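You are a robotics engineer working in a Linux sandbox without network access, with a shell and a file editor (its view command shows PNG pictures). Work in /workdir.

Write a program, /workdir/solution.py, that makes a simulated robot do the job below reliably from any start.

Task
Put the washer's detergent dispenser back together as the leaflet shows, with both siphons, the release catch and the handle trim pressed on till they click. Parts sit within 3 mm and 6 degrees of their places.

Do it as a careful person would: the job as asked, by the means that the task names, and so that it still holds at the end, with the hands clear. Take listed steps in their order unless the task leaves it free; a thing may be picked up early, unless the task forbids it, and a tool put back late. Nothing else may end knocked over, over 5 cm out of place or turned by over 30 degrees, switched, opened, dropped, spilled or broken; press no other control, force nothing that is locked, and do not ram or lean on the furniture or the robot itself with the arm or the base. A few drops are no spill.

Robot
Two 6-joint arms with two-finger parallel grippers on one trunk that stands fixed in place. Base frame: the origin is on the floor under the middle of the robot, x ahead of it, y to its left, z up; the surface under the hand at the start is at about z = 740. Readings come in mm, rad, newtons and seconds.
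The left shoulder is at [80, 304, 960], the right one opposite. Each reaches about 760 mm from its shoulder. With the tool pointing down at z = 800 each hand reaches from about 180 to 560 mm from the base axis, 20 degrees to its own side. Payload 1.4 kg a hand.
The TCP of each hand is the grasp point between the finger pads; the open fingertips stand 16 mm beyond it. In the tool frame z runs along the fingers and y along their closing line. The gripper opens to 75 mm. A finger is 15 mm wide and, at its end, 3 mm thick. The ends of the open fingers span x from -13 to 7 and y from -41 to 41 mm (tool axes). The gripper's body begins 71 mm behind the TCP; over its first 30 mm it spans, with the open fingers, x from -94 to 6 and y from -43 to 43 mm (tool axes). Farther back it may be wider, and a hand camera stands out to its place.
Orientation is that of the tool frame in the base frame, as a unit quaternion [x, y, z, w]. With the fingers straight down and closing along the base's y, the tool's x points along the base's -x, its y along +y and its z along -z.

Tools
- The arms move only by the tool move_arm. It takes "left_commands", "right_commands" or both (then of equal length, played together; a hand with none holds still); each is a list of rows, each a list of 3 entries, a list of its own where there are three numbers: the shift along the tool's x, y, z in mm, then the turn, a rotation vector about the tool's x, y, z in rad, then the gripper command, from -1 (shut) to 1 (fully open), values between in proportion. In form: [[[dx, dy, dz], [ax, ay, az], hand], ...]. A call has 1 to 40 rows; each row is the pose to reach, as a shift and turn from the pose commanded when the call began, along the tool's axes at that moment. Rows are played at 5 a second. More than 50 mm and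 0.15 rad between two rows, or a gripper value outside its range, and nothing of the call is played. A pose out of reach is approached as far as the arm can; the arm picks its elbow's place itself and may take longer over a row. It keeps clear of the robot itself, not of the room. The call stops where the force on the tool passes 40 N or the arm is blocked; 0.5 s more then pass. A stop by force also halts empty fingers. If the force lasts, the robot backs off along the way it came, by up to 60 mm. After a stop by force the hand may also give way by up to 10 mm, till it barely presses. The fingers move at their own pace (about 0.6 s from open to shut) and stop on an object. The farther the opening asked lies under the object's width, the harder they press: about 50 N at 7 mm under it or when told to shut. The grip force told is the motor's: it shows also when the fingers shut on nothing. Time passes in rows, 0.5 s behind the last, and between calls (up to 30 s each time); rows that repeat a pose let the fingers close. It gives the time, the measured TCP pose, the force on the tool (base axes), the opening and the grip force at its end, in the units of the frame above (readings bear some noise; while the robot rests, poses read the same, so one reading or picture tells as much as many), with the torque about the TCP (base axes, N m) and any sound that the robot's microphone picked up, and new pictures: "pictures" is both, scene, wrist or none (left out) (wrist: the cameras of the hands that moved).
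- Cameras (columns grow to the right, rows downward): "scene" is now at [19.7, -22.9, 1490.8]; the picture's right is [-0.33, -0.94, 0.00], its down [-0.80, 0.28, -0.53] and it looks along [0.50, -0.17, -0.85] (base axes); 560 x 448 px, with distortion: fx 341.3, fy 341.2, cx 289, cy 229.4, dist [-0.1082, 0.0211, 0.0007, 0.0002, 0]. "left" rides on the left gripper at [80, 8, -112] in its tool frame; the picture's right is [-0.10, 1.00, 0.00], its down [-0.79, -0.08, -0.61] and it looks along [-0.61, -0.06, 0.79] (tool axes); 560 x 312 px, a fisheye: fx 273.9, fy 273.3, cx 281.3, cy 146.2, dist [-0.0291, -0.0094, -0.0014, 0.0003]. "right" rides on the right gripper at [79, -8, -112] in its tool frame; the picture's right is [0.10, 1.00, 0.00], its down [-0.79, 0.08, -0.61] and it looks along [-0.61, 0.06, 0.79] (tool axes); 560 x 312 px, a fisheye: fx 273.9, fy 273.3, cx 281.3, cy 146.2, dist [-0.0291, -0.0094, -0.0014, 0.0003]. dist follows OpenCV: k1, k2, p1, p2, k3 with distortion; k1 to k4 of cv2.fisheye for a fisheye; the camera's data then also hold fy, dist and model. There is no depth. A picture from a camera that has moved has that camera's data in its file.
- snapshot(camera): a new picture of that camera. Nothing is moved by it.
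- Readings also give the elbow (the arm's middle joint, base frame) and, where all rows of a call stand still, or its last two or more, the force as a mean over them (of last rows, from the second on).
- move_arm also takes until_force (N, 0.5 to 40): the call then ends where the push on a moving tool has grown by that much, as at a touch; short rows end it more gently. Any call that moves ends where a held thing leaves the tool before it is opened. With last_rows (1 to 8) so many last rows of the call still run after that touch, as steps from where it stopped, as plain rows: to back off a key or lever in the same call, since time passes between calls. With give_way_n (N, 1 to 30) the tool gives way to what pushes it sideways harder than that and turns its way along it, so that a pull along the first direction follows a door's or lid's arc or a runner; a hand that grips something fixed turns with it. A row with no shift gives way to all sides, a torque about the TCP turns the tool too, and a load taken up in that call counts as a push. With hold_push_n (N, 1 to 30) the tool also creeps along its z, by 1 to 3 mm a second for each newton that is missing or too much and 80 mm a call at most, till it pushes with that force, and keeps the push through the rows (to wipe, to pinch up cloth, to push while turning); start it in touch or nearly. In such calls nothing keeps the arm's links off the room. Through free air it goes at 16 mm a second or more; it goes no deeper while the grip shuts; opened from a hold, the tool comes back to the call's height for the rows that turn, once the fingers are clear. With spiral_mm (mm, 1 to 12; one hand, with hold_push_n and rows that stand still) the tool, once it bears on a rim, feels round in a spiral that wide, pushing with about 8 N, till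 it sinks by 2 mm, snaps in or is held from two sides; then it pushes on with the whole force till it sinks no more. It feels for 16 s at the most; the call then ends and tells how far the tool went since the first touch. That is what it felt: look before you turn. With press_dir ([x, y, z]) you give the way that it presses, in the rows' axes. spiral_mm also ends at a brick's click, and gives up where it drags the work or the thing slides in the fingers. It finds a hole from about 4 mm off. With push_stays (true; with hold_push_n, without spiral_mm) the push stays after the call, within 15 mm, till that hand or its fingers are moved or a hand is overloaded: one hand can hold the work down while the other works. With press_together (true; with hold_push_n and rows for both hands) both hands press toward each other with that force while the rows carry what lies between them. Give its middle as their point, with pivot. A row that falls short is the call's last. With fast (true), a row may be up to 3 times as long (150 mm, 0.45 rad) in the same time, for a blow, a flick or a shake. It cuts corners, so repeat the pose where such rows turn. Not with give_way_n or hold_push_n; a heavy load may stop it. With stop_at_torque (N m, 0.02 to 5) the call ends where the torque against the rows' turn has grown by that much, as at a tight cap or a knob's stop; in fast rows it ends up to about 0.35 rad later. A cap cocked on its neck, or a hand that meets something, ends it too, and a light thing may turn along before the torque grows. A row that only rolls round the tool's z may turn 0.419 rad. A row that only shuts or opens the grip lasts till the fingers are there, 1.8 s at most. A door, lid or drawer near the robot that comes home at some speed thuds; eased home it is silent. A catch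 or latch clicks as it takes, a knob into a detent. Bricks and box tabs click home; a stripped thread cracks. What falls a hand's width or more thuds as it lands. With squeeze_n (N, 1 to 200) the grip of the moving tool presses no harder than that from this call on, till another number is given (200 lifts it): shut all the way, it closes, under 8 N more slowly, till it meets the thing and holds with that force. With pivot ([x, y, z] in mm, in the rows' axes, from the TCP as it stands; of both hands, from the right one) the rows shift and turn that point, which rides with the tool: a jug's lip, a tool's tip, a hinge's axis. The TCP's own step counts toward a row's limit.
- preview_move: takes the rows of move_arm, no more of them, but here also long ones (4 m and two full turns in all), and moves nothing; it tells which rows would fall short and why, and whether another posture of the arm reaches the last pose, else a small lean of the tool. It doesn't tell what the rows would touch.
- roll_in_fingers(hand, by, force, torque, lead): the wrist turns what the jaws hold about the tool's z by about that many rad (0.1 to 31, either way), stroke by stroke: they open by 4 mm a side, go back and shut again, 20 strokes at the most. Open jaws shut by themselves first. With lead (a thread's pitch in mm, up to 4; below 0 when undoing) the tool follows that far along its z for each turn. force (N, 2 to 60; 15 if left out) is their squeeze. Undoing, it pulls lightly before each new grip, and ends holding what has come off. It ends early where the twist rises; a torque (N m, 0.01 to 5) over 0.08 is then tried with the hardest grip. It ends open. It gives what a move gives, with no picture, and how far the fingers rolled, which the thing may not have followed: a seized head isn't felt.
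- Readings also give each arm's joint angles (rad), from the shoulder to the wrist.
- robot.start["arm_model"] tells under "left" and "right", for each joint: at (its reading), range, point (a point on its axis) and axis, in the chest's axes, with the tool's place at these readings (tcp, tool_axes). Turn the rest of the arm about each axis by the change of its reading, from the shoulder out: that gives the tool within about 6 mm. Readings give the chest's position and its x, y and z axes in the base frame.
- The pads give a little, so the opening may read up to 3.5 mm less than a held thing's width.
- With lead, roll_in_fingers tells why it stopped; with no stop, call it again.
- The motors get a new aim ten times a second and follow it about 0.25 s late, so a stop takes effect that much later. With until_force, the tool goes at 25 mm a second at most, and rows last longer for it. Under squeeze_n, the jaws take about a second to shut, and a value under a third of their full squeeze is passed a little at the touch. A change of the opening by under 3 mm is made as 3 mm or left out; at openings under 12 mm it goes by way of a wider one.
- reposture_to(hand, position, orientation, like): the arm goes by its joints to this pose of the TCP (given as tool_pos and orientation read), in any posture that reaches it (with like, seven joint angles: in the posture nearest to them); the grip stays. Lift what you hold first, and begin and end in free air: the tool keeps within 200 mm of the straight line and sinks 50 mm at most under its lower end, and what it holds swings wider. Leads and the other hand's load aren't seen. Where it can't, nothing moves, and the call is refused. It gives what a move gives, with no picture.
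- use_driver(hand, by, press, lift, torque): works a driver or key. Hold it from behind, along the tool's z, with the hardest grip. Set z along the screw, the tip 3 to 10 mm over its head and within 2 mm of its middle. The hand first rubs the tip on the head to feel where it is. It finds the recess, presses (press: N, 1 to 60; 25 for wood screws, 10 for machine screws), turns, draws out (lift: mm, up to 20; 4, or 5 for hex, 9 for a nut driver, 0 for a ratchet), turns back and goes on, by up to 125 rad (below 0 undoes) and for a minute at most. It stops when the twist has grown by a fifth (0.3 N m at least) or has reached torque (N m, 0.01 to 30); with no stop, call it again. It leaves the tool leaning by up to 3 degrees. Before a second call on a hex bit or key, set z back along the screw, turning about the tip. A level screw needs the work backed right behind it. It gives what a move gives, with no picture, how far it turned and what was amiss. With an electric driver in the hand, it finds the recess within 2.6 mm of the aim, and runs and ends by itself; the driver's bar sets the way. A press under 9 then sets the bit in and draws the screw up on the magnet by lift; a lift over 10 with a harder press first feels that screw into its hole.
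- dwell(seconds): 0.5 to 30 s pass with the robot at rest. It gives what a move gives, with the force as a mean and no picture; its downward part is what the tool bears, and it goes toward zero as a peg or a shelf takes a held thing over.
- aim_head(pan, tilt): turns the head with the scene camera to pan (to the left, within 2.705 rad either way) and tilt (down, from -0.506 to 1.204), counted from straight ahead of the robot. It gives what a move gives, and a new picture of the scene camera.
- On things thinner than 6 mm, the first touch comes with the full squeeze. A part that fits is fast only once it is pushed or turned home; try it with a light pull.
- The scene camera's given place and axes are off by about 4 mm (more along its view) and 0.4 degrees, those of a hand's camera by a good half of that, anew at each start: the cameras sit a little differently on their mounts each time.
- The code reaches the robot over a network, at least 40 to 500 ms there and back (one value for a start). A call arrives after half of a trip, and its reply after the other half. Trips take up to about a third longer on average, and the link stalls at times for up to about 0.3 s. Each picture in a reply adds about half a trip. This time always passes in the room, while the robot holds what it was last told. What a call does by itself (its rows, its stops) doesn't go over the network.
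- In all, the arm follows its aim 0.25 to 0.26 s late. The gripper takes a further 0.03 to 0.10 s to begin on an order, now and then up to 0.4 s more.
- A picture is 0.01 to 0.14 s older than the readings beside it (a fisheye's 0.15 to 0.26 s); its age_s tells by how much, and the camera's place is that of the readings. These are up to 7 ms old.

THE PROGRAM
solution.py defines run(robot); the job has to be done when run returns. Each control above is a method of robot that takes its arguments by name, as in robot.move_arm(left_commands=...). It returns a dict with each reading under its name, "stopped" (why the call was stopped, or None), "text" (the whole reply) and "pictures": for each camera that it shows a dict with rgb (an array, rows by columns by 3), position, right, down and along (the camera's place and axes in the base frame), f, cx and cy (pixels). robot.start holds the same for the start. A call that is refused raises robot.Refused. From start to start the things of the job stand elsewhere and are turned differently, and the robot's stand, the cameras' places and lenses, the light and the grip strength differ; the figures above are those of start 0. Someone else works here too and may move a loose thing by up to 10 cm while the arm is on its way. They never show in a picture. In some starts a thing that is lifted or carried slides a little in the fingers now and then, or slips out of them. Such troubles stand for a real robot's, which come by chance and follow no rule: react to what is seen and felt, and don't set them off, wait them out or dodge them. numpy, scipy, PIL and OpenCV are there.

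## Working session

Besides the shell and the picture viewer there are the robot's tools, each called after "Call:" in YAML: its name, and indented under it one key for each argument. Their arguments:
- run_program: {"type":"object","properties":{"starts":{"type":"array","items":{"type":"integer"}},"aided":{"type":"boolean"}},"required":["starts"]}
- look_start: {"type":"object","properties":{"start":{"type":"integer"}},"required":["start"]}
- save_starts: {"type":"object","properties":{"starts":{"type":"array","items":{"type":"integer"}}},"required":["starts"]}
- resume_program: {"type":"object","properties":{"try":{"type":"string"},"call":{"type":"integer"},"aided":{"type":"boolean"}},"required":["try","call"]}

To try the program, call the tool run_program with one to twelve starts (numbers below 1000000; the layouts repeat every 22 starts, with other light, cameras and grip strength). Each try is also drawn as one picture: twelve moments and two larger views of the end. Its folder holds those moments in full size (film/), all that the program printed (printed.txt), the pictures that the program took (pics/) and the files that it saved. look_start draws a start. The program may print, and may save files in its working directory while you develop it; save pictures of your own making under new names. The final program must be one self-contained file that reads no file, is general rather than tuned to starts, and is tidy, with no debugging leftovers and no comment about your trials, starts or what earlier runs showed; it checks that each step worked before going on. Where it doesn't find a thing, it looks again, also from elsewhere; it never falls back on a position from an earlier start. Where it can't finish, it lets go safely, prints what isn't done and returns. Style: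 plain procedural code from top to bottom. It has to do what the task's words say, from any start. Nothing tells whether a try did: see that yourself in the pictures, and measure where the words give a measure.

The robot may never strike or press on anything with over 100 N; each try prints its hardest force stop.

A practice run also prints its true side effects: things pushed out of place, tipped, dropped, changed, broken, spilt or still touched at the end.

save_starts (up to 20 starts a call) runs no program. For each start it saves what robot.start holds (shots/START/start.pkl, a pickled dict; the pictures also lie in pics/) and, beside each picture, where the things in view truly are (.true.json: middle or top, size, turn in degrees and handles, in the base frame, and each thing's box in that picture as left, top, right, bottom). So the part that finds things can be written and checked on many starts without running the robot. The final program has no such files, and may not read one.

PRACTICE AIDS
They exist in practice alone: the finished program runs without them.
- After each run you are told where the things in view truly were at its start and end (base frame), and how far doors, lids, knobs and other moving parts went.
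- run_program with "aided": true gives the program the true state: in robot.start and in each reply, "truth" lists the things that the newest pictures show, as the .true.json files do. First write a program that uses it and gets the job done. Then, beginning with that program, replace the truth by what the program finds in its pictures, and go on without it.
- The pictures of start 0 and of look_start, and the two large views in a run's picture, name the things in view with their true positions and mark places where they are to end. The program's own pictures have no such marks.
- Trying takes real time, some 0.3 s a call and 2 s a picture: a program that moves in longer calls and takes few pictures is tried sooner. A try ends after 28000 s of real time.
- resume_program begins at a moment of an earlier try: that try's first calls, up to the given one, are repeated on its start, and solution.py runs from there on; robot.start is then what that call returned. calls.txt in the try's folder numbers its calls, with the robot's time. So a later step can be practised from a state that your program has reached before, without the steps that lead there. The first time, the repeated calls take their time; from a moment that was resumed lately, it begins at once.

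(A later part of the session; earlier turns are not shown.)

```bash
cd /workdir && ls && cat dev/build.sh && wc -l src/*.py && cat tmp/s3.py
```

```text
dev
pics
runs
shots
solution.py
src
start0
tmp
#!/bin/bash
# dev build (with logging); "final" strips the DEV lines
cd /workdir
if [ "$1" = final ]; then cat src/p*.py | grep -v '# DEV$' > solution.py; else cat src/p*.py dev/log.py "$@" > solution.py; fi
python -c "import ast;ast.parse(open('solution.py').read())"; python -m pyflakes solution.py 2>/dev/null | head; wc -l solution.py
   121 src/p1_geometry.py
   147 src/p2_shapes.py
   251 src/p3_vision.py
   130 src/p4_moves.py
   188 src/p5_looking.py
   265 src/p6_room.py
   447 src/p7_planning.py
   659 src/p8_skills.py
   142 src/p9_run.py
  2350 total
import sys,time; A=sys.argv; __name__='x'; exec(open('/workdir/dev/view.py').read())
S=pickle.load(open('/workdir/tmp/surveys.pkl','rb')); part=int(A[1])
for run,d in list(S.items())[part::2]:
    v=revive(d); keep=dict(places); places.clear(); seated.clear(); see_table(v); t=time.time()
    fit,T=locate(v,'leaflet',likely_spots(v,'leaflet'),70,RESTS['leaflet']); m=apply(T,SHAPE['leaflet']['middle']); seen=inv(v['pose'])@T
    face=apply(seen,skin((-180,180,0,0,20,270),40))
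    print(run[-3:],'L%d'%(int(run[-3:])%22),'%.2f'%fit,m[:2].round(),'moved %.0f'%np.linalg.norm(m-apply(keep['leaflet'],SHAPE['leaflet']['middle'])),'facing %.2f'%(seen[:3,1]@unit(face.mean(0))),'blue %.2f'%sample(blue_of_table(v).astype(np.float32),project(v,face)).mean(),'%.1fs'%(time.time()-t),flush=True)
```

```bash
cd /workdir && cat dev/chk.py && cat tmp/end059.txt && cat dev/lint.py && diff -r src tmp/src_v13
```

```text
"""chk.py file : rows 'start  disp(x y z yaw) flap baffle cover panel green catch trim' from the reply's end truth"""
import sys,numpy as np
W=dict(flap=(-44.25,45,10.5),baffle=(55.25,12,10.5),cover=(11,49,32),panel=(0,-97,13),green=(55.25,56,0),catch=(-44.25,81.3,26),trim=(0,-103.8,49.5))
for l in open(sys.argv[1]):
    if not l.strip(): continue
    v=[float(x) for x in l.replace('| - |','| nan nan nan nan |').replace(',',' ').replace('|',' ').split()]; s=int(v[0]); P=np.array(v[1:]).reshape(-1,4); d=P[0]; P=P[1:]; want=np.array(list(W.values()))
    best=None
    for a in np.radians(d[3]+np.arange(-.5,.51,.1)):
        R=np.array([[np.cos(a),np.sin(a),0],[-np.sin(a),np.cos(a),0],[0,0,1]]); rel=(P[:,:3]-d[:3])@R.T; e=np.nan_to_num(rel-want)
        A=np.r_[want[:,:2]]; t=np.linalg.lstsq(A,e[:,2],rcond=None)[0]; t=t*min(1,0.035/np.linalg.norm(t)); e[:,2]-=A@t; e[:,:2]+=want[:,2:]*t
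        if best is None or (e**2).sum()<best[0]: best=((e**2).sum(),e,t)
    n=np.linalg.norm(best[1],axis=1); yaw=np.abs((P[:,3]-d[3]+90)%180-90); yaw=np.nan_to_num(yaw); yaw[4]=0; yaw[3]=abs((P[3,3]-d[3]+180)%360-180)
    print(s,'worst %.1f mm %s'%(n.max(),list(W)[n.argmax()]),'%.0f deg %s'%(yaw.max(),list(W)[yaw.argmax()]),'tilt %.1f'%np.degrees(np.linalg.norm(best[2])),n.round(1))
418 520 -280 768 -160 | 577 -307 779 -160 | 472 -310 779 20 | 526 -330 800 -161 | 486 -188 781 -160 | 487 -351 768 106 | 589 -341 794 18 | 484 -181 818 -161
419 398 158 765 -161 | 455 130 776 -161 | 350 129 776 -161 | 404 109 797 -161 | 366 250 778 -161 | 364 87 765 -172 | 467 96 791 18 | 363 257 815 -162
422 370 -40 767 -19 | 343 17 778 161 | 426 -47 779 -19 | 396 3 799 160 | 337 -132 779 -19 | 440 -5 767 -175 | 354 51 793 -17 | 334 -139 815 161
426 370 0 767 -159 | 426 -26 779 -159 | 322 -31 778 -159 | 376 -49 799 21 | 335 91 779 -159 | 338 -72 766 173 | 440 -60 794 -160 | 332 98 816 -159
427 400 -77 765 20 | 343 -50 776 20 | 448 -47 776 20 | 393 -28 797 -160 | 434 -168 779 20 | 432 -5 765 146 | 330 -16 791 22 | 436 -175 815 -159
429 369 -43 765 -161 | 426 -72 776 19 | 321 -73 776 -161 | 375 -93 797 -161 | 338 50 778 -161 | 335 -114 765 180 | 437 -105 791 21 | 336 56 815 -161
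430 462 238 768 -180 | 507 193 779 -180 | 407 226 779 180 | 451 189 800 0 | 462 335 781 -180 | 407 182 768 -180 | 506 157 794 -180 | 462 343 818 180
434 371 -1 767 -160 | 427 -29 779 19 | 322 -31 777 -161 | 375 -51 799 -160 | 338 91 779 -160 | 337 -72 766 82 | 439 -63 794 20 | 335 98 816 19
435 398 -159 767 -159 | 455 -185 779 -159 | 349 -189 777 -159 | 403 -208 798 -159 | 363 -68 780 -159 | 366 -231 765 14 | 467 -219 793 22 | 360 -61 816 20
436 429 -81 767 -140 | 491 -87 780 -140 | 394 -126 779 -140 | 451 -124 800 -140 | 366 -6 778 -140 | 423 -159 768 -14 | 514 -114 795 -140 | 360 0 814 -140
439 384 301 767 -144 | 445 290 779 -144 | 346 259 778 -144 | 403 256 799 -144 | 326 380 779 -144 | 372 223 766 165 | 467 261 794 34 | 321 386 815 35
import ast,builtins,symtable,sys
src=open('/workdir/solution.py').read(); top=symtable.symtable(src,'s','exec')
known={s.get_name() for s in top.get_symbols() if s.is_assigned() or s.is_imported() or s.is_namespace()}|set(dir(builtins))
def walk(t):
    for s in t.get_symbols():
        if s.is_global() and s.is_referenced() and s.get_name() not in known: print('undefined',t.get_name(),s.get_name())
    for c in t.get_children(): walk(c)
walk(top); print('lines',src.count('\n'),'longest',max(map(len,src.split('\n'))))
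diff -r src/p6_room.py tmp/src_v13/p6_room.py
31,35c31,33
<     if 'table' not in view['maps']:
<         blue = cv2.GaussianBlur(view['log'][..., 2] - view['log'][..., 0], (0, 0), 1) > 0.2
<         _, labels, sizes, _ = cv2.connectedComponentsWithStats(cv2.morphologyEx(blue.astype(np.uint8), cv2.MORPH_OPEN, disc(4)))
<         view['maps']['table'] = labels == 1 + sizes[1:, cv2.CC_STAT_AREA].argmax()
<     return view['maps']['table']
---
>     blue = cv2.GaussianBlur(view['log'][..., 2] - view['log'][..., 0], (0, 0), 1) > 0.2
>     _, labels, sizes, _ = cv2.connectedComponentsWithStats(cv2.morphologyEx(blue.astype(np.uint8), cv2.MORPH_OPEN, disc(4)))
>     return labels == 1 + sizes[1:, cv2.CC_STAT_AREA].argmax()
141c139
<     x, y, _ = apply(inv(places['leaflet']), middle) if 'leaflet' in places else np.full(3, np.inf)
---
>     x, y, _ = apply(inv(places['leaflet']), middle) if name != 'leaflet' and 'leaflet' in places else np.full(3, np.inf)
150,156d147
< def may_be_leaflet(view, T):
<     """Whether the leaflet at this pose would show its face, with none of the table's blue in it."""
<     seen = inv(view['pose']) @ T
<     face = apply(seen, skin((-180, 180, 0, 0, 20, 270), 40))
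<     return seen[:3, 1] @ unit(face.mean(0)) > 0.5 and sample(blue_of_table(view).astype(np.float32), project(view, face)).mean() < 0.15
< 
< 
167,168c158
<         found = [T for T in found if (may_be_leaflet(view, T) if name == 'leaflet' else may_lie(name, T))]
<         for T in found[:8 if len(ups) == 1 else 5]:
---
>         for T in [T for T in found if may_lie(name, T)][:8 if len(ups) == 1 else 5]:
251c241
<         best = 0.3 if name == 'leaflet' else 0.5  # the leaflet hardly stands out against a wall
---
>         best = 0.5
```

```bash
cd /workdir && cp -r src tmp/src_v14 && dev/build.sh final && python dev/lint.py && sed -n 1,520p solution.py
```

```text
2293 solution.py
lines 2293 longest 140
"""Puts the washer's detergent dispenser together in the order of its leaflet.

Lengths are in mm, poses are 4x4 matrices. Every part has its origin in the middle of its
underside, with x to the right, y to the rear and z up as it sits in the dispenser.
"""
import cv2
import numpy as np
from scipy.linalg import block_diag
from scipy.spatial import ConvexHull
from scipy.spatial.transform import Rotation

TABLE_Z = 740.0
X, Y, Z = np.eye(3)
DEG = np.pi / 180
HALF_TURN = np.diag([-1.0, -1.0, 1.0, 1.0])


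# ---------------------------------------------------------------- poses

def turn(vector):
    return Rotation.from_rotvec(vector).as_matrix()


def pose(place=(0, 0, 0), axes=np.eye(3)):
    place, axes = np.asarray(place, float), np.asarray(axes, float)
    T = np.zeros(np.broadcast_shapes(place.shape[:-1], axes.shape[:-2]) + (4, 4))
    T[..., :3, :3], T[..., :3, 3], T[..., 3, 3] = axes, place, 1
    return T


def inv(T):
    return np.linalg.inv(T)


def apply(T, points):
    return np.asarray(points, float) @ np.swapaxes(T[..., :3, :3], -1, -2) + (T[:3, 3] if T.ndim == 2 else T[..., None, :3, 3])


def unit(v):
    return v / (np.linalg.norm(v, axis=-1, keepdims=True) + 1e-12)


def to_pose(step):
    return pose(step[:3], turn(step[3:]))


def to_step(T):
    return np.r_[T[:3, 3], Rotation.from_matrix(T[:3, :3]).as_rotvec()]


def shifted(T, by):
    return pose(by) @ T


def turned(T, vector, about):
    R = turn(vector)
    return pose(about - R @ about, R) @ T


def angle_between(a, b):
    return np.arccos(np.clip(np.sum(unit(a) * unit(b), -1), -1, 1))


def aligning(a, b):
    """The smallest turn that takes direction a to direction b."""
    return unit(np.cross(a, b)) * angle_between(a, b)


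# ---------------------------------------------------------------- the arms

SIDE = {'left': 1.0, 'right': -1.0}
OTHER = {'left': 'right', 'right': 'left'}
DOWN = np.diag([-1.0, 1.0, -1.0])
JOINT_LOW = np.array([-2.58, -1.535, 0.035, -1.535, 0.035, -2.059])
JOINT_HIGH = np.array([3.01, 2.059, 3.054, 1.535, 3.106, 2.059])
JOINT_STIFFNESS = np.array([80, 105, 48, 9, 9, 9]) * 1e3  # N mm per rad
UPPER_ARM, FOREARM, FOREARM_RISE, WRIST_LINK, SHOULDER_OUT = 264.0, 245.0, 60.0, 74.0, 20.0
WRIST_IN_TOOL = np.array([-44.0, 0.0, -166.3])


def arm_base(hand):
    return np.array([60.0, 300.0 * SIDE[hand], 960.0])


def joints_for(hand, T, errors=0):
    """Joint angles for tool poses, less their errors, and the room left to the nearest limit (below 0: out of reach)."""
    s, R = SIDE[hand], T[..., :3, :3]
    wrist = T[..., :3, 3] + R @ WRIST_IN_TOOL - arm_base(hand)
    swing = np.arctan2(wrist[..., 1], wrist[..., 0])
    cos, sin, along = np.cos(swing), np.sin(swing), R[..., 2]
    lean = np.arctan2(along[..., 0] * cos + along[..., 1] * sin, -along[..., 2])
    aside = np.arcsin(np.clip(along[..., 1] * cos - along[..., 0] * sin, -1, 1))
    out = np.hypot(wrist[..., 0], wrist[..., 1]) - SHOULDER_OUT - WRIST_LINK * np.sin(lean)
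    up = wrist[..., 2] + WRIST_LINK * np.cos(lean)
    a, b, span = UPPER_ARM, np.hypot(FOREARM, FOREARM_RISE), np.hypot(out, up)
    bend = np.arccos(np.clip((span ** 2 - a * a - b * b) / (2 * a * b), -1, 0.99))
    shoulder = np.arctan2(out, up) - np.arctan2(b * np.sin(bend), a + b * np.cos(bend))
    elbow = bend + np.arctan2(FOREARM_RISE, FOREARM)
    level = -np.stack([np.cos(lean) * cos, np.cos(lean) * sin, np.sin(lean)], -1)
    roll = np.arctan2(np.sum(np.cross(level, R[..., 0]) * along, -1), np.sum(level * R[..., 0], -1))
    q = np.stack([-s * swing, shoulder, elbow, np.pi - lean - shoulder - elbow, np.pi / 2 + s * aside, -s * roll], -1) - errors
    return q, np.minimum(np.minimum(q - JOINT_LOW, JOINT_HIGH - q).min(-1), (a + b - span) / 100)


def arm_points(hand, q):
    """Shoulder, elbow and the two wrist points, with the tool's axes."""
    s = SIDE[hand]
    swing, fore, lean = -s * q[0], q[1] + q[2], np.pi - q[1] - q[2] - q[3]
    out = np.cumsum([SHOULDER_OUT, UPPER_ARM * np.sin(q[1]), FOREARM * np.sin(fore) - FOREARM_RISE * np.cos(fore),
                     WRIST_LINK * np.sin(lean)])
    up = np.cumsum([0, UPPER_ARM * np.cos(q[1]), FOREARM * np.cos(fore) + FOREARM_RISE * np.sin(fore),
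                    -WRIST_LINK * np.cos(lean)])
    points = arm_base(hand) + np.stack([out * np.cos(swing), out * np.sin(swing), up], 1)
    return points, turn(Z * swing) @ turn(-Y * lean) @ turn(X * s * (q[4] - np.pi / 2)) @ DOWN @ turn(-Z * s * q[5])


def tool_for(hand, q):
    points, R = arm_points(hand, q)
    return pose(points[-1] - R @ WRIST_IN_TOOL, R)


# ---------------------------------------------------------------- shapes

def within(boxes, points):
    return ((points[:, None] > boxes[:, 0::2]) & (points[:, None] < boxes[:, 1::2])).all(-1).any(-1)


def skin(box, spacing):
    """Points all over the surface of a box."""
    ticks = [np.linspace(low, high, int((high - low) / spacing) + 2) for low, high in np.reshape(box, (3, 2))]
    faces = [np.meshgrid(*[t[[0, -1]] if i == k else t for i, t in enumerate(ticks)]) for k in range(3)]
    return np.unique(np.concatenate([np.stack(face, -1).reshape(-1, 3) for face in faces]), axis=0)


def solid(boxes=(), cylinders=(), spacing=2.0, most=99):
    """A shape of boxes (x, x, y, y, z, z) and upright cylinders (x, y, radius, z, z).

    Its edges are sampled as rows of point, direction and the normals of the two faces that meet there.
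    """
    boxes, cylinders = np.array(boxes, float).reshape(-1, 6), np.array(cylinders, float).reshape(-1, 5)
    edges, axes = [], np.eye(3)
    for box in boxes:
        for k in range(3):
            u, v, length = (k + 1) % 3, (k + 2) % 3, box[2 * k + 1] - box[2 * k]
            count = np.clip(int(length / spacing), 3, most) if length > 3.5 else 0
            for t in box[2 * k] + length * (np.arange(count) + 0.5) / max(count, 1):
                for i, j in np.ndindex(2, 2):
                    point = axes[k] * t + axes[u] * box[2 * u + i] + axes[v] * box[2 * v + j]
                    edges.append([point, axes[k], axes[u] * (2 * i - 1), axes[v] * (2 * j - 1)])
    for x, y, radius, low, high in cylinders:
        for a in np.linspace(0, 2 * np.pi, int(2 * np.pi * radius / spacing), endpoint=False):
            out = np.array([np.cos(a), np.sin(a), 0])
            edges += [[out * radius + (x, y, z), np.cross(Z, out), out, Z * up] for z, up in ((low, -1), (high, 1))]
    edges = np.array(edges)
    cores = np.array([[x - r * 0.7, x + r * 0.7, y - r * 0.7, y + r * 0.7, low, high] for x, y, r, low, high in cylinders])
    hulls = np.array([[x - r, x + r, y - r, y + r, low, high] for x, y, r, low, high in cylinders])
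    opaque, bulk = np.vstack([boxes, cores.reshape(-1, 6)]), np.vstack([boxes, hulls.reshape(-1, 6)])
    point, a, b = edges[:, 0], edges[:, 2] * 0.15, edges[:, 3] * 0.15
    buried = within(opaque, point + a + b) | within(opaque, point + a - b) | within(opaque, point - a + b)
    corners = np.concatenate([skin(box, 1e3) for box in bulk])
    return {'edges': edges[~buried], 'cylinders': cylinders, 'opaque': opaque, 'bulk': bulk, 'spacing': spacing,
            'corners': corners, 'skin': np.concatenate([skin(box, 1.4) for box in bulk]),
            'middle': (corners.min(0) + corners.max(0)) / 2, 'size': np.ptp(corners, axis=0)}


def dispenser_boxes():
    boxes = [(-78, 78, -95, -92, 0, 50), (-78, 78, 92, 95, 0, 50), (-78, 78, -95, 95, 0, 3), (-56.25, -32.25, 73, 92, 0, 40)]
    boxes += [(x - 1.5, x + 1.5, -95, 95, 0, 50) for x in (-76.5, -12, 34, 76.5)]
    for x in (-55, 55):
        boxes += [(x - 7.5, x - 5.5, -93, -80, 0, 50), (x + 5.5, x + 7.5, -93, -80, 0, 50), (x - 7.5, x + 7.5, -82, -80, 0, 50)]
    return boxes


def plate_boxes(width):
    return [(-width / 2, width / 2, -2, 2, 0, 44.5), (-11, 11, -2, 2, 43, 65)]


def rest_boxes():
    walls = [(x - 19, x + 19, y - 1.5, y + 1.5, 5, 20) for x in (-50, 50) for y in (-49, -41)]
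    return [(-100, 100, -65, 65, 0, 6)] + walls + [(x - 8, x + 8, y - 1.5, y + 1.5, 5, 20) for x in (-75, 75) for y in (28, 52)]


def panel_boxes():
    hooks = [box for x in (-55, 55) for box in ((x - 4, x + 4, 7, 21, 50, 56.5), (x - 4, x + 4, 13, 21, 26.5, 51))]
    return [(-95, 95, -8, 8, 0, 66)] + hooks


# A finger in the tool's frame: rows of z, the x of its back and its thickness. Its front is at x = 7.
FINGER = np.array([(16, -4, 2), (12.4, -7.6, 2.3), (4.4, -15, 3.8), (-3.6, -20.7, 5.2), (-13.6, -27, 7.1), (-25.6, -34.7, 12.2),
                   (-38, -56, 20), (-50, -98, 28), (-68, -98, 31)])
PALM = np.array([(-98, 8, -50, 50, -100, -64), (-76, -12, -32, 32, -200, -100)], float)


def finger_corners(opening, sign, rows):
    return np.array([(x, sign * (opening / 2 + out), z) for z, back, thick in rows for x in (back, 7.2) for out in (0, thick)])


def open_fingers():
    """The edges by which the hand's camera sees the outline of its open fingers."""
    edges = []
    for sign in (-1, 1):
        for (z0, back0, thick0), (z1, back1, thick1) in zip(FINGER[1:5], FINGER[2:6]):
            inner = np.array([(back0, sign * 37.5, z0), (back1, sign * 37.5, z1)]), -sign * Y, unit(-X + 0.8 * Z)
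            outer = np.array([(7.2, sign * (37.5 + thick0), z0), (7.2, sign * (37.5 + thick1), z1)]), X, sign * Y
            for ends, a, b in (inner, outer):
                edges += [[point, unit(ends[1] - ends[0]), a, b] for point in np.linspace(*ends, 9, endpoint=False)]
    return {'edges': np.array(edges), 'cylinders': [], 'opaque': np.zeros((0, 6)), 'middle': np.zeros(3), 'size': 1e3}


POSTS = [(11, 52, 4.5, 3, 35), (55.25, 56, 4.5, 3, 35)]
SHAPE = {
    'dispenser': solid(dispenser_boxes(), POSTS, 3.0),
    'blue siphon': solid((), [(0, 0, 9, 0, 35)], 1.5),
    'green siphon': solid((), [(0, 0, 9, 0, 35)], 1.5),
    'softener cover': solid([(-24.5, 24.5, -45, 45, 6, 9), (-20.5, 20.5, -42, 42, 0, 7), (-3, 3, -20, 20, 8, 26)]),
    'release catch': solid([(-15, 15, -9.5, 9.5, 0, 22)], (), 1.5),
    'gel flap': solid(plate_boxes(60), (), 1.0, 20),
    'bleach baffle': solid(plate_boxes(38), (), 1.0, 20),
    'front panel': solid(panel_boxes(), [(x, 0, 2.5, 65, 73) for x in (-35, 35)], 1.5, 20),
    'handle trim': solid([(-55, 55, -8, 8, 0, 14)], (), 1.2, 24),
    'rest': solid(rest_boxes(), (), 4.0),
    'leaflet': solid([(-210, 210, 0, 4, 0, 297)], (), 8.0),
    'fingers': open_fingers(),
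}
# The ways a thing can rest: the direction in its own frame that then points up, first as it is usually found.
RESTS = {'dispenser': [Z], 'rest': [Z], 'leaflet': [(0, -0.5, 0.866)], 'blue siphon': [X, Z, -Z], 'green siphon': [X, Z, -Z],
         'softener cover': [Z, (0.62, 0, -0.785)], 'release catch': [Z, X, Y, -X, -Y, -Z], 'gel flap': [Z, Y, X],
         'bleach baffle': [Z, Y, X], 'front panel': [Z, Y, -Y, (0, -0.9, 0.44)], 'handle trim': [Z]}
SIPHONS, PLATES = ('blue siphon', 'green siphon'), ('gel flap', 'bleach baffle')
ROUNDING = {'release catch': 1.5, 'blue siphon': 1.5, 'green siphon': 1.5, 'gel flap': 3.0, 'bleach baffle': 3.0}
HUES = {'blue siphon': (95, 155), 'gel flap': (160, 197), 'green siphon': (198, 250), 'bleach baffle': (270, 328),
        'release catch': (335, 385), 'softener cover': (35, 88)}

# The parts in the leaflet's order: their seat in the dispenser, how far above it they meet their guide,
# and how far off in x and y they still slip into that guide.
PARTS = {
    'blue siphon': ((11, 52, 7.5), 27.5, (1.1, 1.1)),
    'green siphon': ((55.25, 56, 7.5), 27.5, (1.1, 1.1)),
    'softener cover': ((11, 49, 44), 6, (1.3, 1.5)),
    'release catch': ((-44.25, 81.3, 40), 9, (1.0, 1.0)),
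    'gel flap': ((-44.25, 45, 3), 47, (2.0, 1.0)),
    'bleach baffle': ((55.25, 12, 3), 47, (2.0, 1.0)),
    'front panel': ((0, -103.6, 1.5), 22, (1.5, 1.1)),
    'handle trim': ((0, -103.8, 67.5), 7, (1.0, 0.9)),
}
HOLLOW = {'blue siphon': 0.6, 'green siphon': 0.8, 'release catch': 0.52}  # with the contrast that tells of the hole
CLICKING = (*HOLLOW, 'handle trim')
# Where the fingers can hold a thing: the point between their pads, their closing line, the width there, and a cost.
SIPHON_HOLDS = [((0, 0, z), (np.cos(a), np.sin(a), 0), 18, 0) for z in (31, 22) for a in np.arange(6) * np.pi / 6] + [((0, 0, 4), Y, 18, 0)]
PLATE_HOLDS = [((0, 0, 57), Y, 4, 0), ((0, 0, 56), X, 22, 0.6), ((0, 0, 60), X, 22, 1.0)]
LYING_PANEL_HOLDS = [((x, 18, 53), X, 8, 5) for x in (-55, 55)] + [((x, 0, 33), Z, 66, 2 + abs(x) / 40) for x in (-80, 0, 80)]
HOLDS = {
    'dispenser': [((-12, y, 39), X, 4, (y / 50) ** 2) for y in (-70, -50, -25, 24, 68)],
    'blue siphon': SIPHON_HOLDS,
    'green siphon': SIPHON_HOLDS,
    'softener cover': [((0, y, 20), X, 6, abs(y) / 40) for y in (-12, 0, 12)] + [((0, 0, 20), Y, 40, 0.4)],
    'release catch': [((0, 0, z), axis, width, 0) for z in (17, 11, 5) for axis, width in ((X, 30), (Y, 19))],
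    'gel flap': PLATE_HOLDS,
    'bleach baffle': PLATE_HOLDS,
    'front panel': [((x, 0, z), Y, 16, (x / 60) ** 2) for x in (-80, -20, 0, 20, 80) for z in (60, 50)] + LYING_PANEL_HOLDS,
    'handle trim': [((x, 0, 9), Y, 16, (x / 35) ** 2) for x in (-40, -20, 0, 20, 40)],
}
# By how many degrees the fingers may meet a loose thing askew: about the vertical, and about the thing's length.
SKEWS = {'softener cover': ((0, 15, 30), (0, 15, 30)), 'release catch': ((0, 10, 20), (0, 15, 30)),
         'blue siphon': ((0, 15, 30), (0, 15, 30)), 'green siphon': ((0, 15, 30), (0, 15, 30)),
         'front panel': ((0, 10), (0, 10, 20, 30)), 'handle trim': ((0, 12, 25, 40), (0, 10, 20))}


# ---------------------------------------------------------------- pictures

BLOOM = 0.4  # pixels by which glare and blur may widen or narrow an outline all round
SHRINK = 0.6  # mm by which gloss and rounded edges may make a thing look smaller or larger


def project(view, points):
    """Pixels of points given in the camera's frame."""
    k, x, y, z = view['dist'], points[..., 0], points[..., 1], points[..., 2]
    if view['model'] == 'fisheye':
        r = np.hypot(x, y) + 1e-9
        t = np.minimum(np.arctan2(r, z), 1.5)
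        scale = t * (1 + t ** 2 * (k[0] + t ** 2 * (k[1] + t ** 2 * (k[2] + t ** 2 * k[3])))) / r
        a, b = x * scale, y * scale
    else:
        x, y = np.clip(x / np.maximum(z, 1), -2, 2), np.clip(y / np.maximum(z, 1), -2, 2)
        r = x * x + y * y
        scale = 1 + r * (k[0] + r * (k[1] + r * k[4]))
        a = x * scale + 2 * k[2] * x * y + k[3] * (r + 2 * x * x)
        b = y * scale + 2 * k[3] * x * y + k[2] * (r + 2 * y * y)
    return np.stack([view['f'] * a + view['cx'], view['fy'] * b + view['cy']], -1)


def rays(view, pixels):
    """Directions in the camera's frame in which the pixels look."""
    matrix = np.array([[view['f'], 0, view['cx']], [0, view['fy'], view['cy']], [0, 0, 1]])
    undistort = cv2.fisheye.undistortPoints if view['model'] == 'fisheye' else cv2.undistortPoints
    flat = undistort(np.array(pixels, float).reshape(-1, 1, 2), matrix, np.array(view['dist'], float))[:, 0]
    return unit(np.c_[flat, np.ones(len(flat))]).reshape(np.shape(pixels)[:-1] + (3,))


def sample(image, pixels):
    flat = pixels.reshape(-1, 2).astype(np.float32)
    grid = np.pad(flat, ((0, 500 - len(flat) % 500), (0, 0))).reshape(-1, 500, 2)
    values = cv2.remap(image, grid, None, cv2.INTER_LINEAR, borderMode=cv2.BORDER_REPLICATE)
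    return values.reshape((-1,) + image.shape[2:])[:len(flat)].reshape(pixels.shape[:-1] + image.shape[2:])


def in_picture(view, pixels, border=4):
    rows, columns = view['rgb'].shape[:2]
    fits = (pixels > border).all(-1) & (pixels[..., 0] < columns - 1 - border) & (pixels[..., 1] < rows - 1 - border)
    if view['model'] == 'fisheye':
        fits &= np.linalg.norm(pixels - (view['cx'], view['cy']), axis=-1) < 265
    return fits


def make_view(picture):
    """A picture with its camera's pose and its colours balanced on the grey gripper or on the white things."""
    view = dict(picture, maps={}, screens=[])
    axes = np.array([picture['right'], picture['down'], picture['along']]).T
    view['pose'] = pose(picture['position'], Rotation.from_matrix(axes).as_matrix())
    view['colour'] = rgb = picture['rgb'].astype(np.float32)
    if picture['model'] == 'fisheye':
        neutral = rgb[-40:-10, 220:340].reshape(-1, 3).mean(0)
    else:
        pixels = rgb.reshape(-1, 3)
        pixels = pixels[pixels.max(1) < 252]
        neutral = np.median(pixels[pixels.sum(1) >= np.percentile(pixels.sum(1), 85)], 0)
    view['log'] = np.log(cv2.GaussianBlur(rgb, (0, 0), 0.5) * (neutral.mean() / neutral).astype(np.float32) + 8)
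    return view


def likeness(view, name):
    """A map that is about 1 higher on the named thing than around it."""
    if name not in view['maps']:
        log = view['log']
        a, b = log[..., 0] - log[..., 1], log[..., 2] - log[..., 1]
        strength = np.hypot(a, b)
        if name in HUES:
            low, high = HUES[name]
            off = np.abs((np.degrees(np.arctan2(b, a)) - (low + high) / 2 + 180) % 360 - 180) - (high - low) / 2
            value = np.clip((strength - (0.33 if name == 'blue siphon' else 0.2)) / 0.35, 0, 1) * np.clip(1 - off / 8, 0, 1)
        elif name == 'fingers':
            value = -log.mean(2) / 0.3
        elif name == 'front panel':
            value = (0.45 * log[..., 1] + 2.2 * np.clip(a - b, -0.5, 0.05) - 2 * np.clip(strength - 0.35, 0, 0.4)) / 0.5
        else:
            value = (log[..., 1] + 1.2 * np.clip(a - b, -0.5, 0.05) - 2 * np.clip(strength - 0.35, 0, 0.4)) / 0.5
        view['maps'][name] = value.astype(np.float32)
    return view['maps'][name]


def ray_hits(boxes, starts, ways, reach, grow=-0.05):
    ways = np.where(np.abs(ways) < 1e-9, 1e-9, ways)[:, None]
    t1, t2 = (boxes[:, 0::2] - grow - starts[:, None]) / ways, (boxes[:, 1::2] + grow - starts[:, None]) / ways
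    enter, leave = np.minimum(t1, t2).max(-1), np.maximum(t1, t2).min(-1)
    return ((enter < leave) & (leave > 0) & (enter < reach)).any(1)


def screened(view, thing, points):
    """Which points of a thing (both in the camera's frame) lie behind the fingers, other things or what rides on it."""
    hidden = np.zeros(len(points), bool)
    for kind, T, body in view['screens']:
        T = inv(thing @ T) if kind == 'rider' else T
        eye, local = T[:3, 3], apply(T, points)
        if kind != 'planes':
            hidden |= ray_hits(body, local + unit(eye - local) * 2.5, eye - local, 1, 1.2)
        else:
            start, rate = local @ body[:, :3].T + body[:, 3] - 0.8, (eye - local) @ body[:, :3].T
            t = -start / np.where(np.abs(rate) < 1e-9, 1e-9, rate)
            enter, leave = np.where(rate < 0, t, 0).max(1), np.where(rate >= 0, t, 1).min(1)
            hidden |= np.maximum(enter, 0) < np.minimum(leave, 1)
    return hidden


def outline(view, name, T):
    """The edges in sight of a thing at pose T in the camera's frame.

    Gives their points (the thing's frame), pixels, normals in the picture, whether the thing's likeness
    falls off along that normal, and the share of its edges that is in sight.
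    """
    shape, eye = SHAPE[name], inv(T)[:3, 3]
    edges = [shape['edges']]
    for x, y, radius, low, high in shape['cylinders']:
        toward = np.array([eye[0] - x, eye[1] - y, 0])
        spread = np.arccos(min(1, radius / np.linalg.norm(toward)))
        for sign in (-1, 1):
            out = turn(Z * sign * spread) @ unit(toward)
            edges.append([[out * radius + (x, y, z), Z, unit(toward), 2 * out - unit(toward)]
                          for z in np.arange(low + 2, high - 1.9, shape['spacing'] * 0.7)])
    point, along, a, b = np.concatenate(edges).transpose(1, 0, 2)
    sight = unit(eye - point)
    face_a, face_b = np.sum(sight * a, 1), np.sum(sight * b, 1)
    keep = (np.maximum(face_a, face_b) > 0.12) & ~ray_hits(shape['opaque'], point, eye - point, 1)
    out = a + b
    if name == 'dispenser':
        out = np.where(a[:, 2:] > 0.5, b, a)
        keep &= (np.maximum(a[:, 2], b[:, 2]) > 0.5) & (point[:, 2] > 38)
        border = np.ones(len(point), bool)
    else:
        border = (face_a * face_b <= 0) & ~ray_hits(shape['opaque'], point + out * 0.8, -sight, 1e3)
        if name == 'handle trim':
            top = np.where(a[:, 2] > 0.5, face_a, np.where(b[:, 2] > 0.5, face_b, -1)) > 0.12
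            out, border, keep = np.where(a[:, 2:] > 0.5, b, a), top, keep & top
    if name in ROUNDING:
        square = np.abs(np.sum(a * b, 1)) < 0.01
        rounded = np.abs(along[:, 1]) > 0.5 if name in PLATES else square & (np.minimum(a[:, 2], b[:, 2]) > -0.5)
        bulge = unit(np.abs(face_b)[:, None] * a + np.abs(face_a)[:, None] * b) - a - b
        point, keep = point + ROUNDING[name] * bulge * rounded[:, None], keep & (border | ~rounded)
    point, along, out, border = point[keep], along[keep], out[keep], border[keep]
    seen = apply(T, point)
    pixel = project(view, seen)
    tangent = project(view, apply(T, point + along * 0.1)) - pixel
    normal = unit(tangent[:, ::-1] * (-1, 1))
    normal *= np.where(np.sum((project(view, apply(T, point + out * 0.1)) - pixel) * normal, 1) < 0, -1, 1)[:, None]
    clear = in_picture(view, pixel) & ~screened(view, T, seen)
    return point[clear], pixel[clear], normal[clear], border[clear], clear.sum() / max(len(clear), 1)


def either_way(view, name):
    """Whether the thing may be lighter or darker than what is behind it, as the white panel is from close by."""
    return name == 'front panel' and view['model'] == 'fisheye'


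def contrast(view, name, pixel, normal, shifts, blur):
    """How well an outline parts the thing's likeness from its surroundings, for each shift in the picture."""
    key = (name, blur)
    if key not in view['maps']:
        view['maps'][key] = cv2.GaussianBlur(likeness(view, name), (0, 0), blur)
    image, at, gap = view['maps'][key], pixel + shifts[:, None], normal * (0.7 + blur)
    drop = (sample(image, at - gap) - sample(image, at + gap)) / 0.6
    return np.clip(np.maximum(drop, -1.5 * drop) if either_way(view, name) else drop, -0.5, 1).mean(1)


def search(view, name, guesses, stiffness, reach, step=2.0):
    """Slides each guess (camera frame) by up to reach pixels, on the way that a stiffness matrix makes easiest.

    Gives rows of score, slid pose and guess, best first.
    """
    line = np.arange(-np.ceil(reach / step), np.ceil(reach / step) + 1) * step
    shifts = np.stack(np.meshgrid(line, line), -1).reshape(-1, 2)
    found = []
    for T in guesses:
        _, pixel, normal, border, share = outline(view, name, T)
        pixel, normal = (pixel, normal) if either_way(view, name) else (pixel[border], normal[border])
        if len(pixel) < 8:
            continue
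        some = np.linspace(0, len(pixel) - 1, min(len(pixel), 140)).astype(int)
        scores = contrast(view, name, pixel[some], normal[some], shifts, step * 0.5)
        scores -= 0.04 * np.sum((shifts / (reach + step)) ** 2, 1)
        centre = apply(T, SHAPE[name]['middle'])
        ray = rays(view, project(view, centre) + shifts[scores.argmax()])
        slide = ray * (ray @ stiffness @ centre) / (ray @ stiffness @ ray) - centre
        found.append((scores.max() * min(1, 0.4 + 1.5 * share), shifted(T, slide), T))
    return sorted(found, key=lambda item: -item[0])


def edge_offsets(view, name, pixel, normal, border, reach):
    """For each edge point the distance along its normal to the edge in the picture, and a weight."""
    steps = np.arange(-reach - 1, reach + 1.01, 0.5)
    line = pixel[:, None] + steps[:, None] * normal[:, None]
    aside = (normal[:, ::-1] * (-0.8, 0.8))[:, None]
    colour = sum(sample(view['colour'], line + k * aside) for k in (-1, 0, 1)) / 3
    slope = np.linalg.norm(colour[:, 2:] - colour[:, :-2], axis=2) / 1.73
    line, steps = line[:, 1:-1], steps[1:-1]
    like = likeness(view, name)
    inner, outer = sample(like, line - 1.8 * normal[:, None]), sample(like, line + 1.8 * normal[:, None])
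    trust = np.clip((inner - outer) / 0.4, 0, 1)
    crease = np.clip(np.minimum(inner, outer) * 2, 0, 1) if name in HUES else np.ones_like(inner)
    trust = np.where(border[:, None], trust, 0.6 * crease * (reach < 2.6))
    trust = np.maximum(trust, 0.6 * either_way(view, name))
    peak = (slope[:, 1:-1] > slope[:, :-2]) & (slope[:, 1:-1] >= slope[:, 2:])
    merit = np.where(peak, np.sqrt(slope * 1.0)[:, 1:-1] * trust[:, 1:-1], 0) * np.exp(-0.5 * (steps[1:-1] / reach) ** 2)
    rows, best = np.arange(len(pixel)), merit.argmax(1) + 1
    before, top, after = slope[rows, best - 1], slope[rows, best], slope[rows, best + 1]
    offset = steps[best] + np.clip(0.25 * (before - after) / np.minimum(before - 2 * top + after, -1e-6), -0.5, 0.5)
    return offset, np.clip((top - 2.5) / 12, 0, 1) * trust[rows, best] * (merit.max(1) > 0)


def refine(view, name, T, prior, information, reaches=(5, 4, 3, 2, 2, 1.5)):
    """Fits the thing's edges to the picture, held toward a prior pose (information: about the thing's own axes).

    Gives the pose in the camera's frame, the share of its border that fits, and what the picture tells of the pose.
    """
    fit, told = 0.0, np.zeros((6, 6))
    for reach in reaches:
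        point, pixel, normal, border, in_sight = outline(view, name, T)
        if border.sum() < 8:
            return T, 0.0, told
        offset, weight = edge_offsets(view, name, pixel, normal, border, reach)
        nudges = np.diag([0.1, 0.1, 0.1, 0.002, 0.002, 0.002])
        rates = np.stack([np.sum((project(view, apply(T @ to_pose(n), point)) - pixel) * normal, 1) / n.sum() for n in nudges], 1)
        nearer = rates[:, :3] @ (inv(T)[:3, 3] - SHAPE[name]['middle'])
        rates, held = np.c_[rates, border * BLOOM, nearer * SHRINK / np.median(SHAPE[name]['size'])], block_diag(information, 1, 1)
        away, step = np.r_[to_step(inv(prior) @ T), 0, 0], np.zeros(8)
        for width in (reach * 0.6, reach * 0.4, reach * 0.25, max(0.35, reach * 0.15)):
            miss = offset - rates @ step
            share = weight / (1 + (miss / width) ** 2) ** 1.5 / (0.5 + 0.25 * reach) ** 2
            told = rates.T @ (rates * share[:, None])
            step = np.linalg.solve(told + held, rates.T @ (share * offset) - held @ away)
        T, told = T @ to_pose(step[:6]), told[:6, :6]
        fit = np.mean((np.abs(offset - rates @ step) < 0.8)[border] * np.clip(weight[border] * 3, 0, 1))
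    return T, fit * (1 if name == 'dispenser' else min(1, 0.3 + 2 * in_sight)), told


def spread(millimetres, degrees, frame=np.eye(4)):
    """Information matrix for standard deviations along and about the axes of a frame, given in the thing's own."""
    into = np.kron(np.eye(2), frame[:3, :3].T)
    into[:3, 3:] = frame[:3, :3].T @ np.cross(np.eye(3), frame[:3, 3]).T
    return into.T @ np.diag(1 / np.r_[np.broadcast_to(millimetres, 3), np.broadcast_to(degrees, 3) * DEG] ** 2) @ into


def gripper_screens(camera_in_tool, opening):
    screens = [('boxes', camera_in_tool, PALM)]
    for sign in (-1, 1):
        for rows in (slice(0, 5), slice(4, 7), slice(6, 9)):
            planes = np.unique(ConvexHull(finger_corners(opening, sign, FINGER[rows])).equations.round(5), axis=0)
            screens.append(('planes', camera_in_tool, planes))
    return screens


# ---------------------------------------------------------------- moving
```

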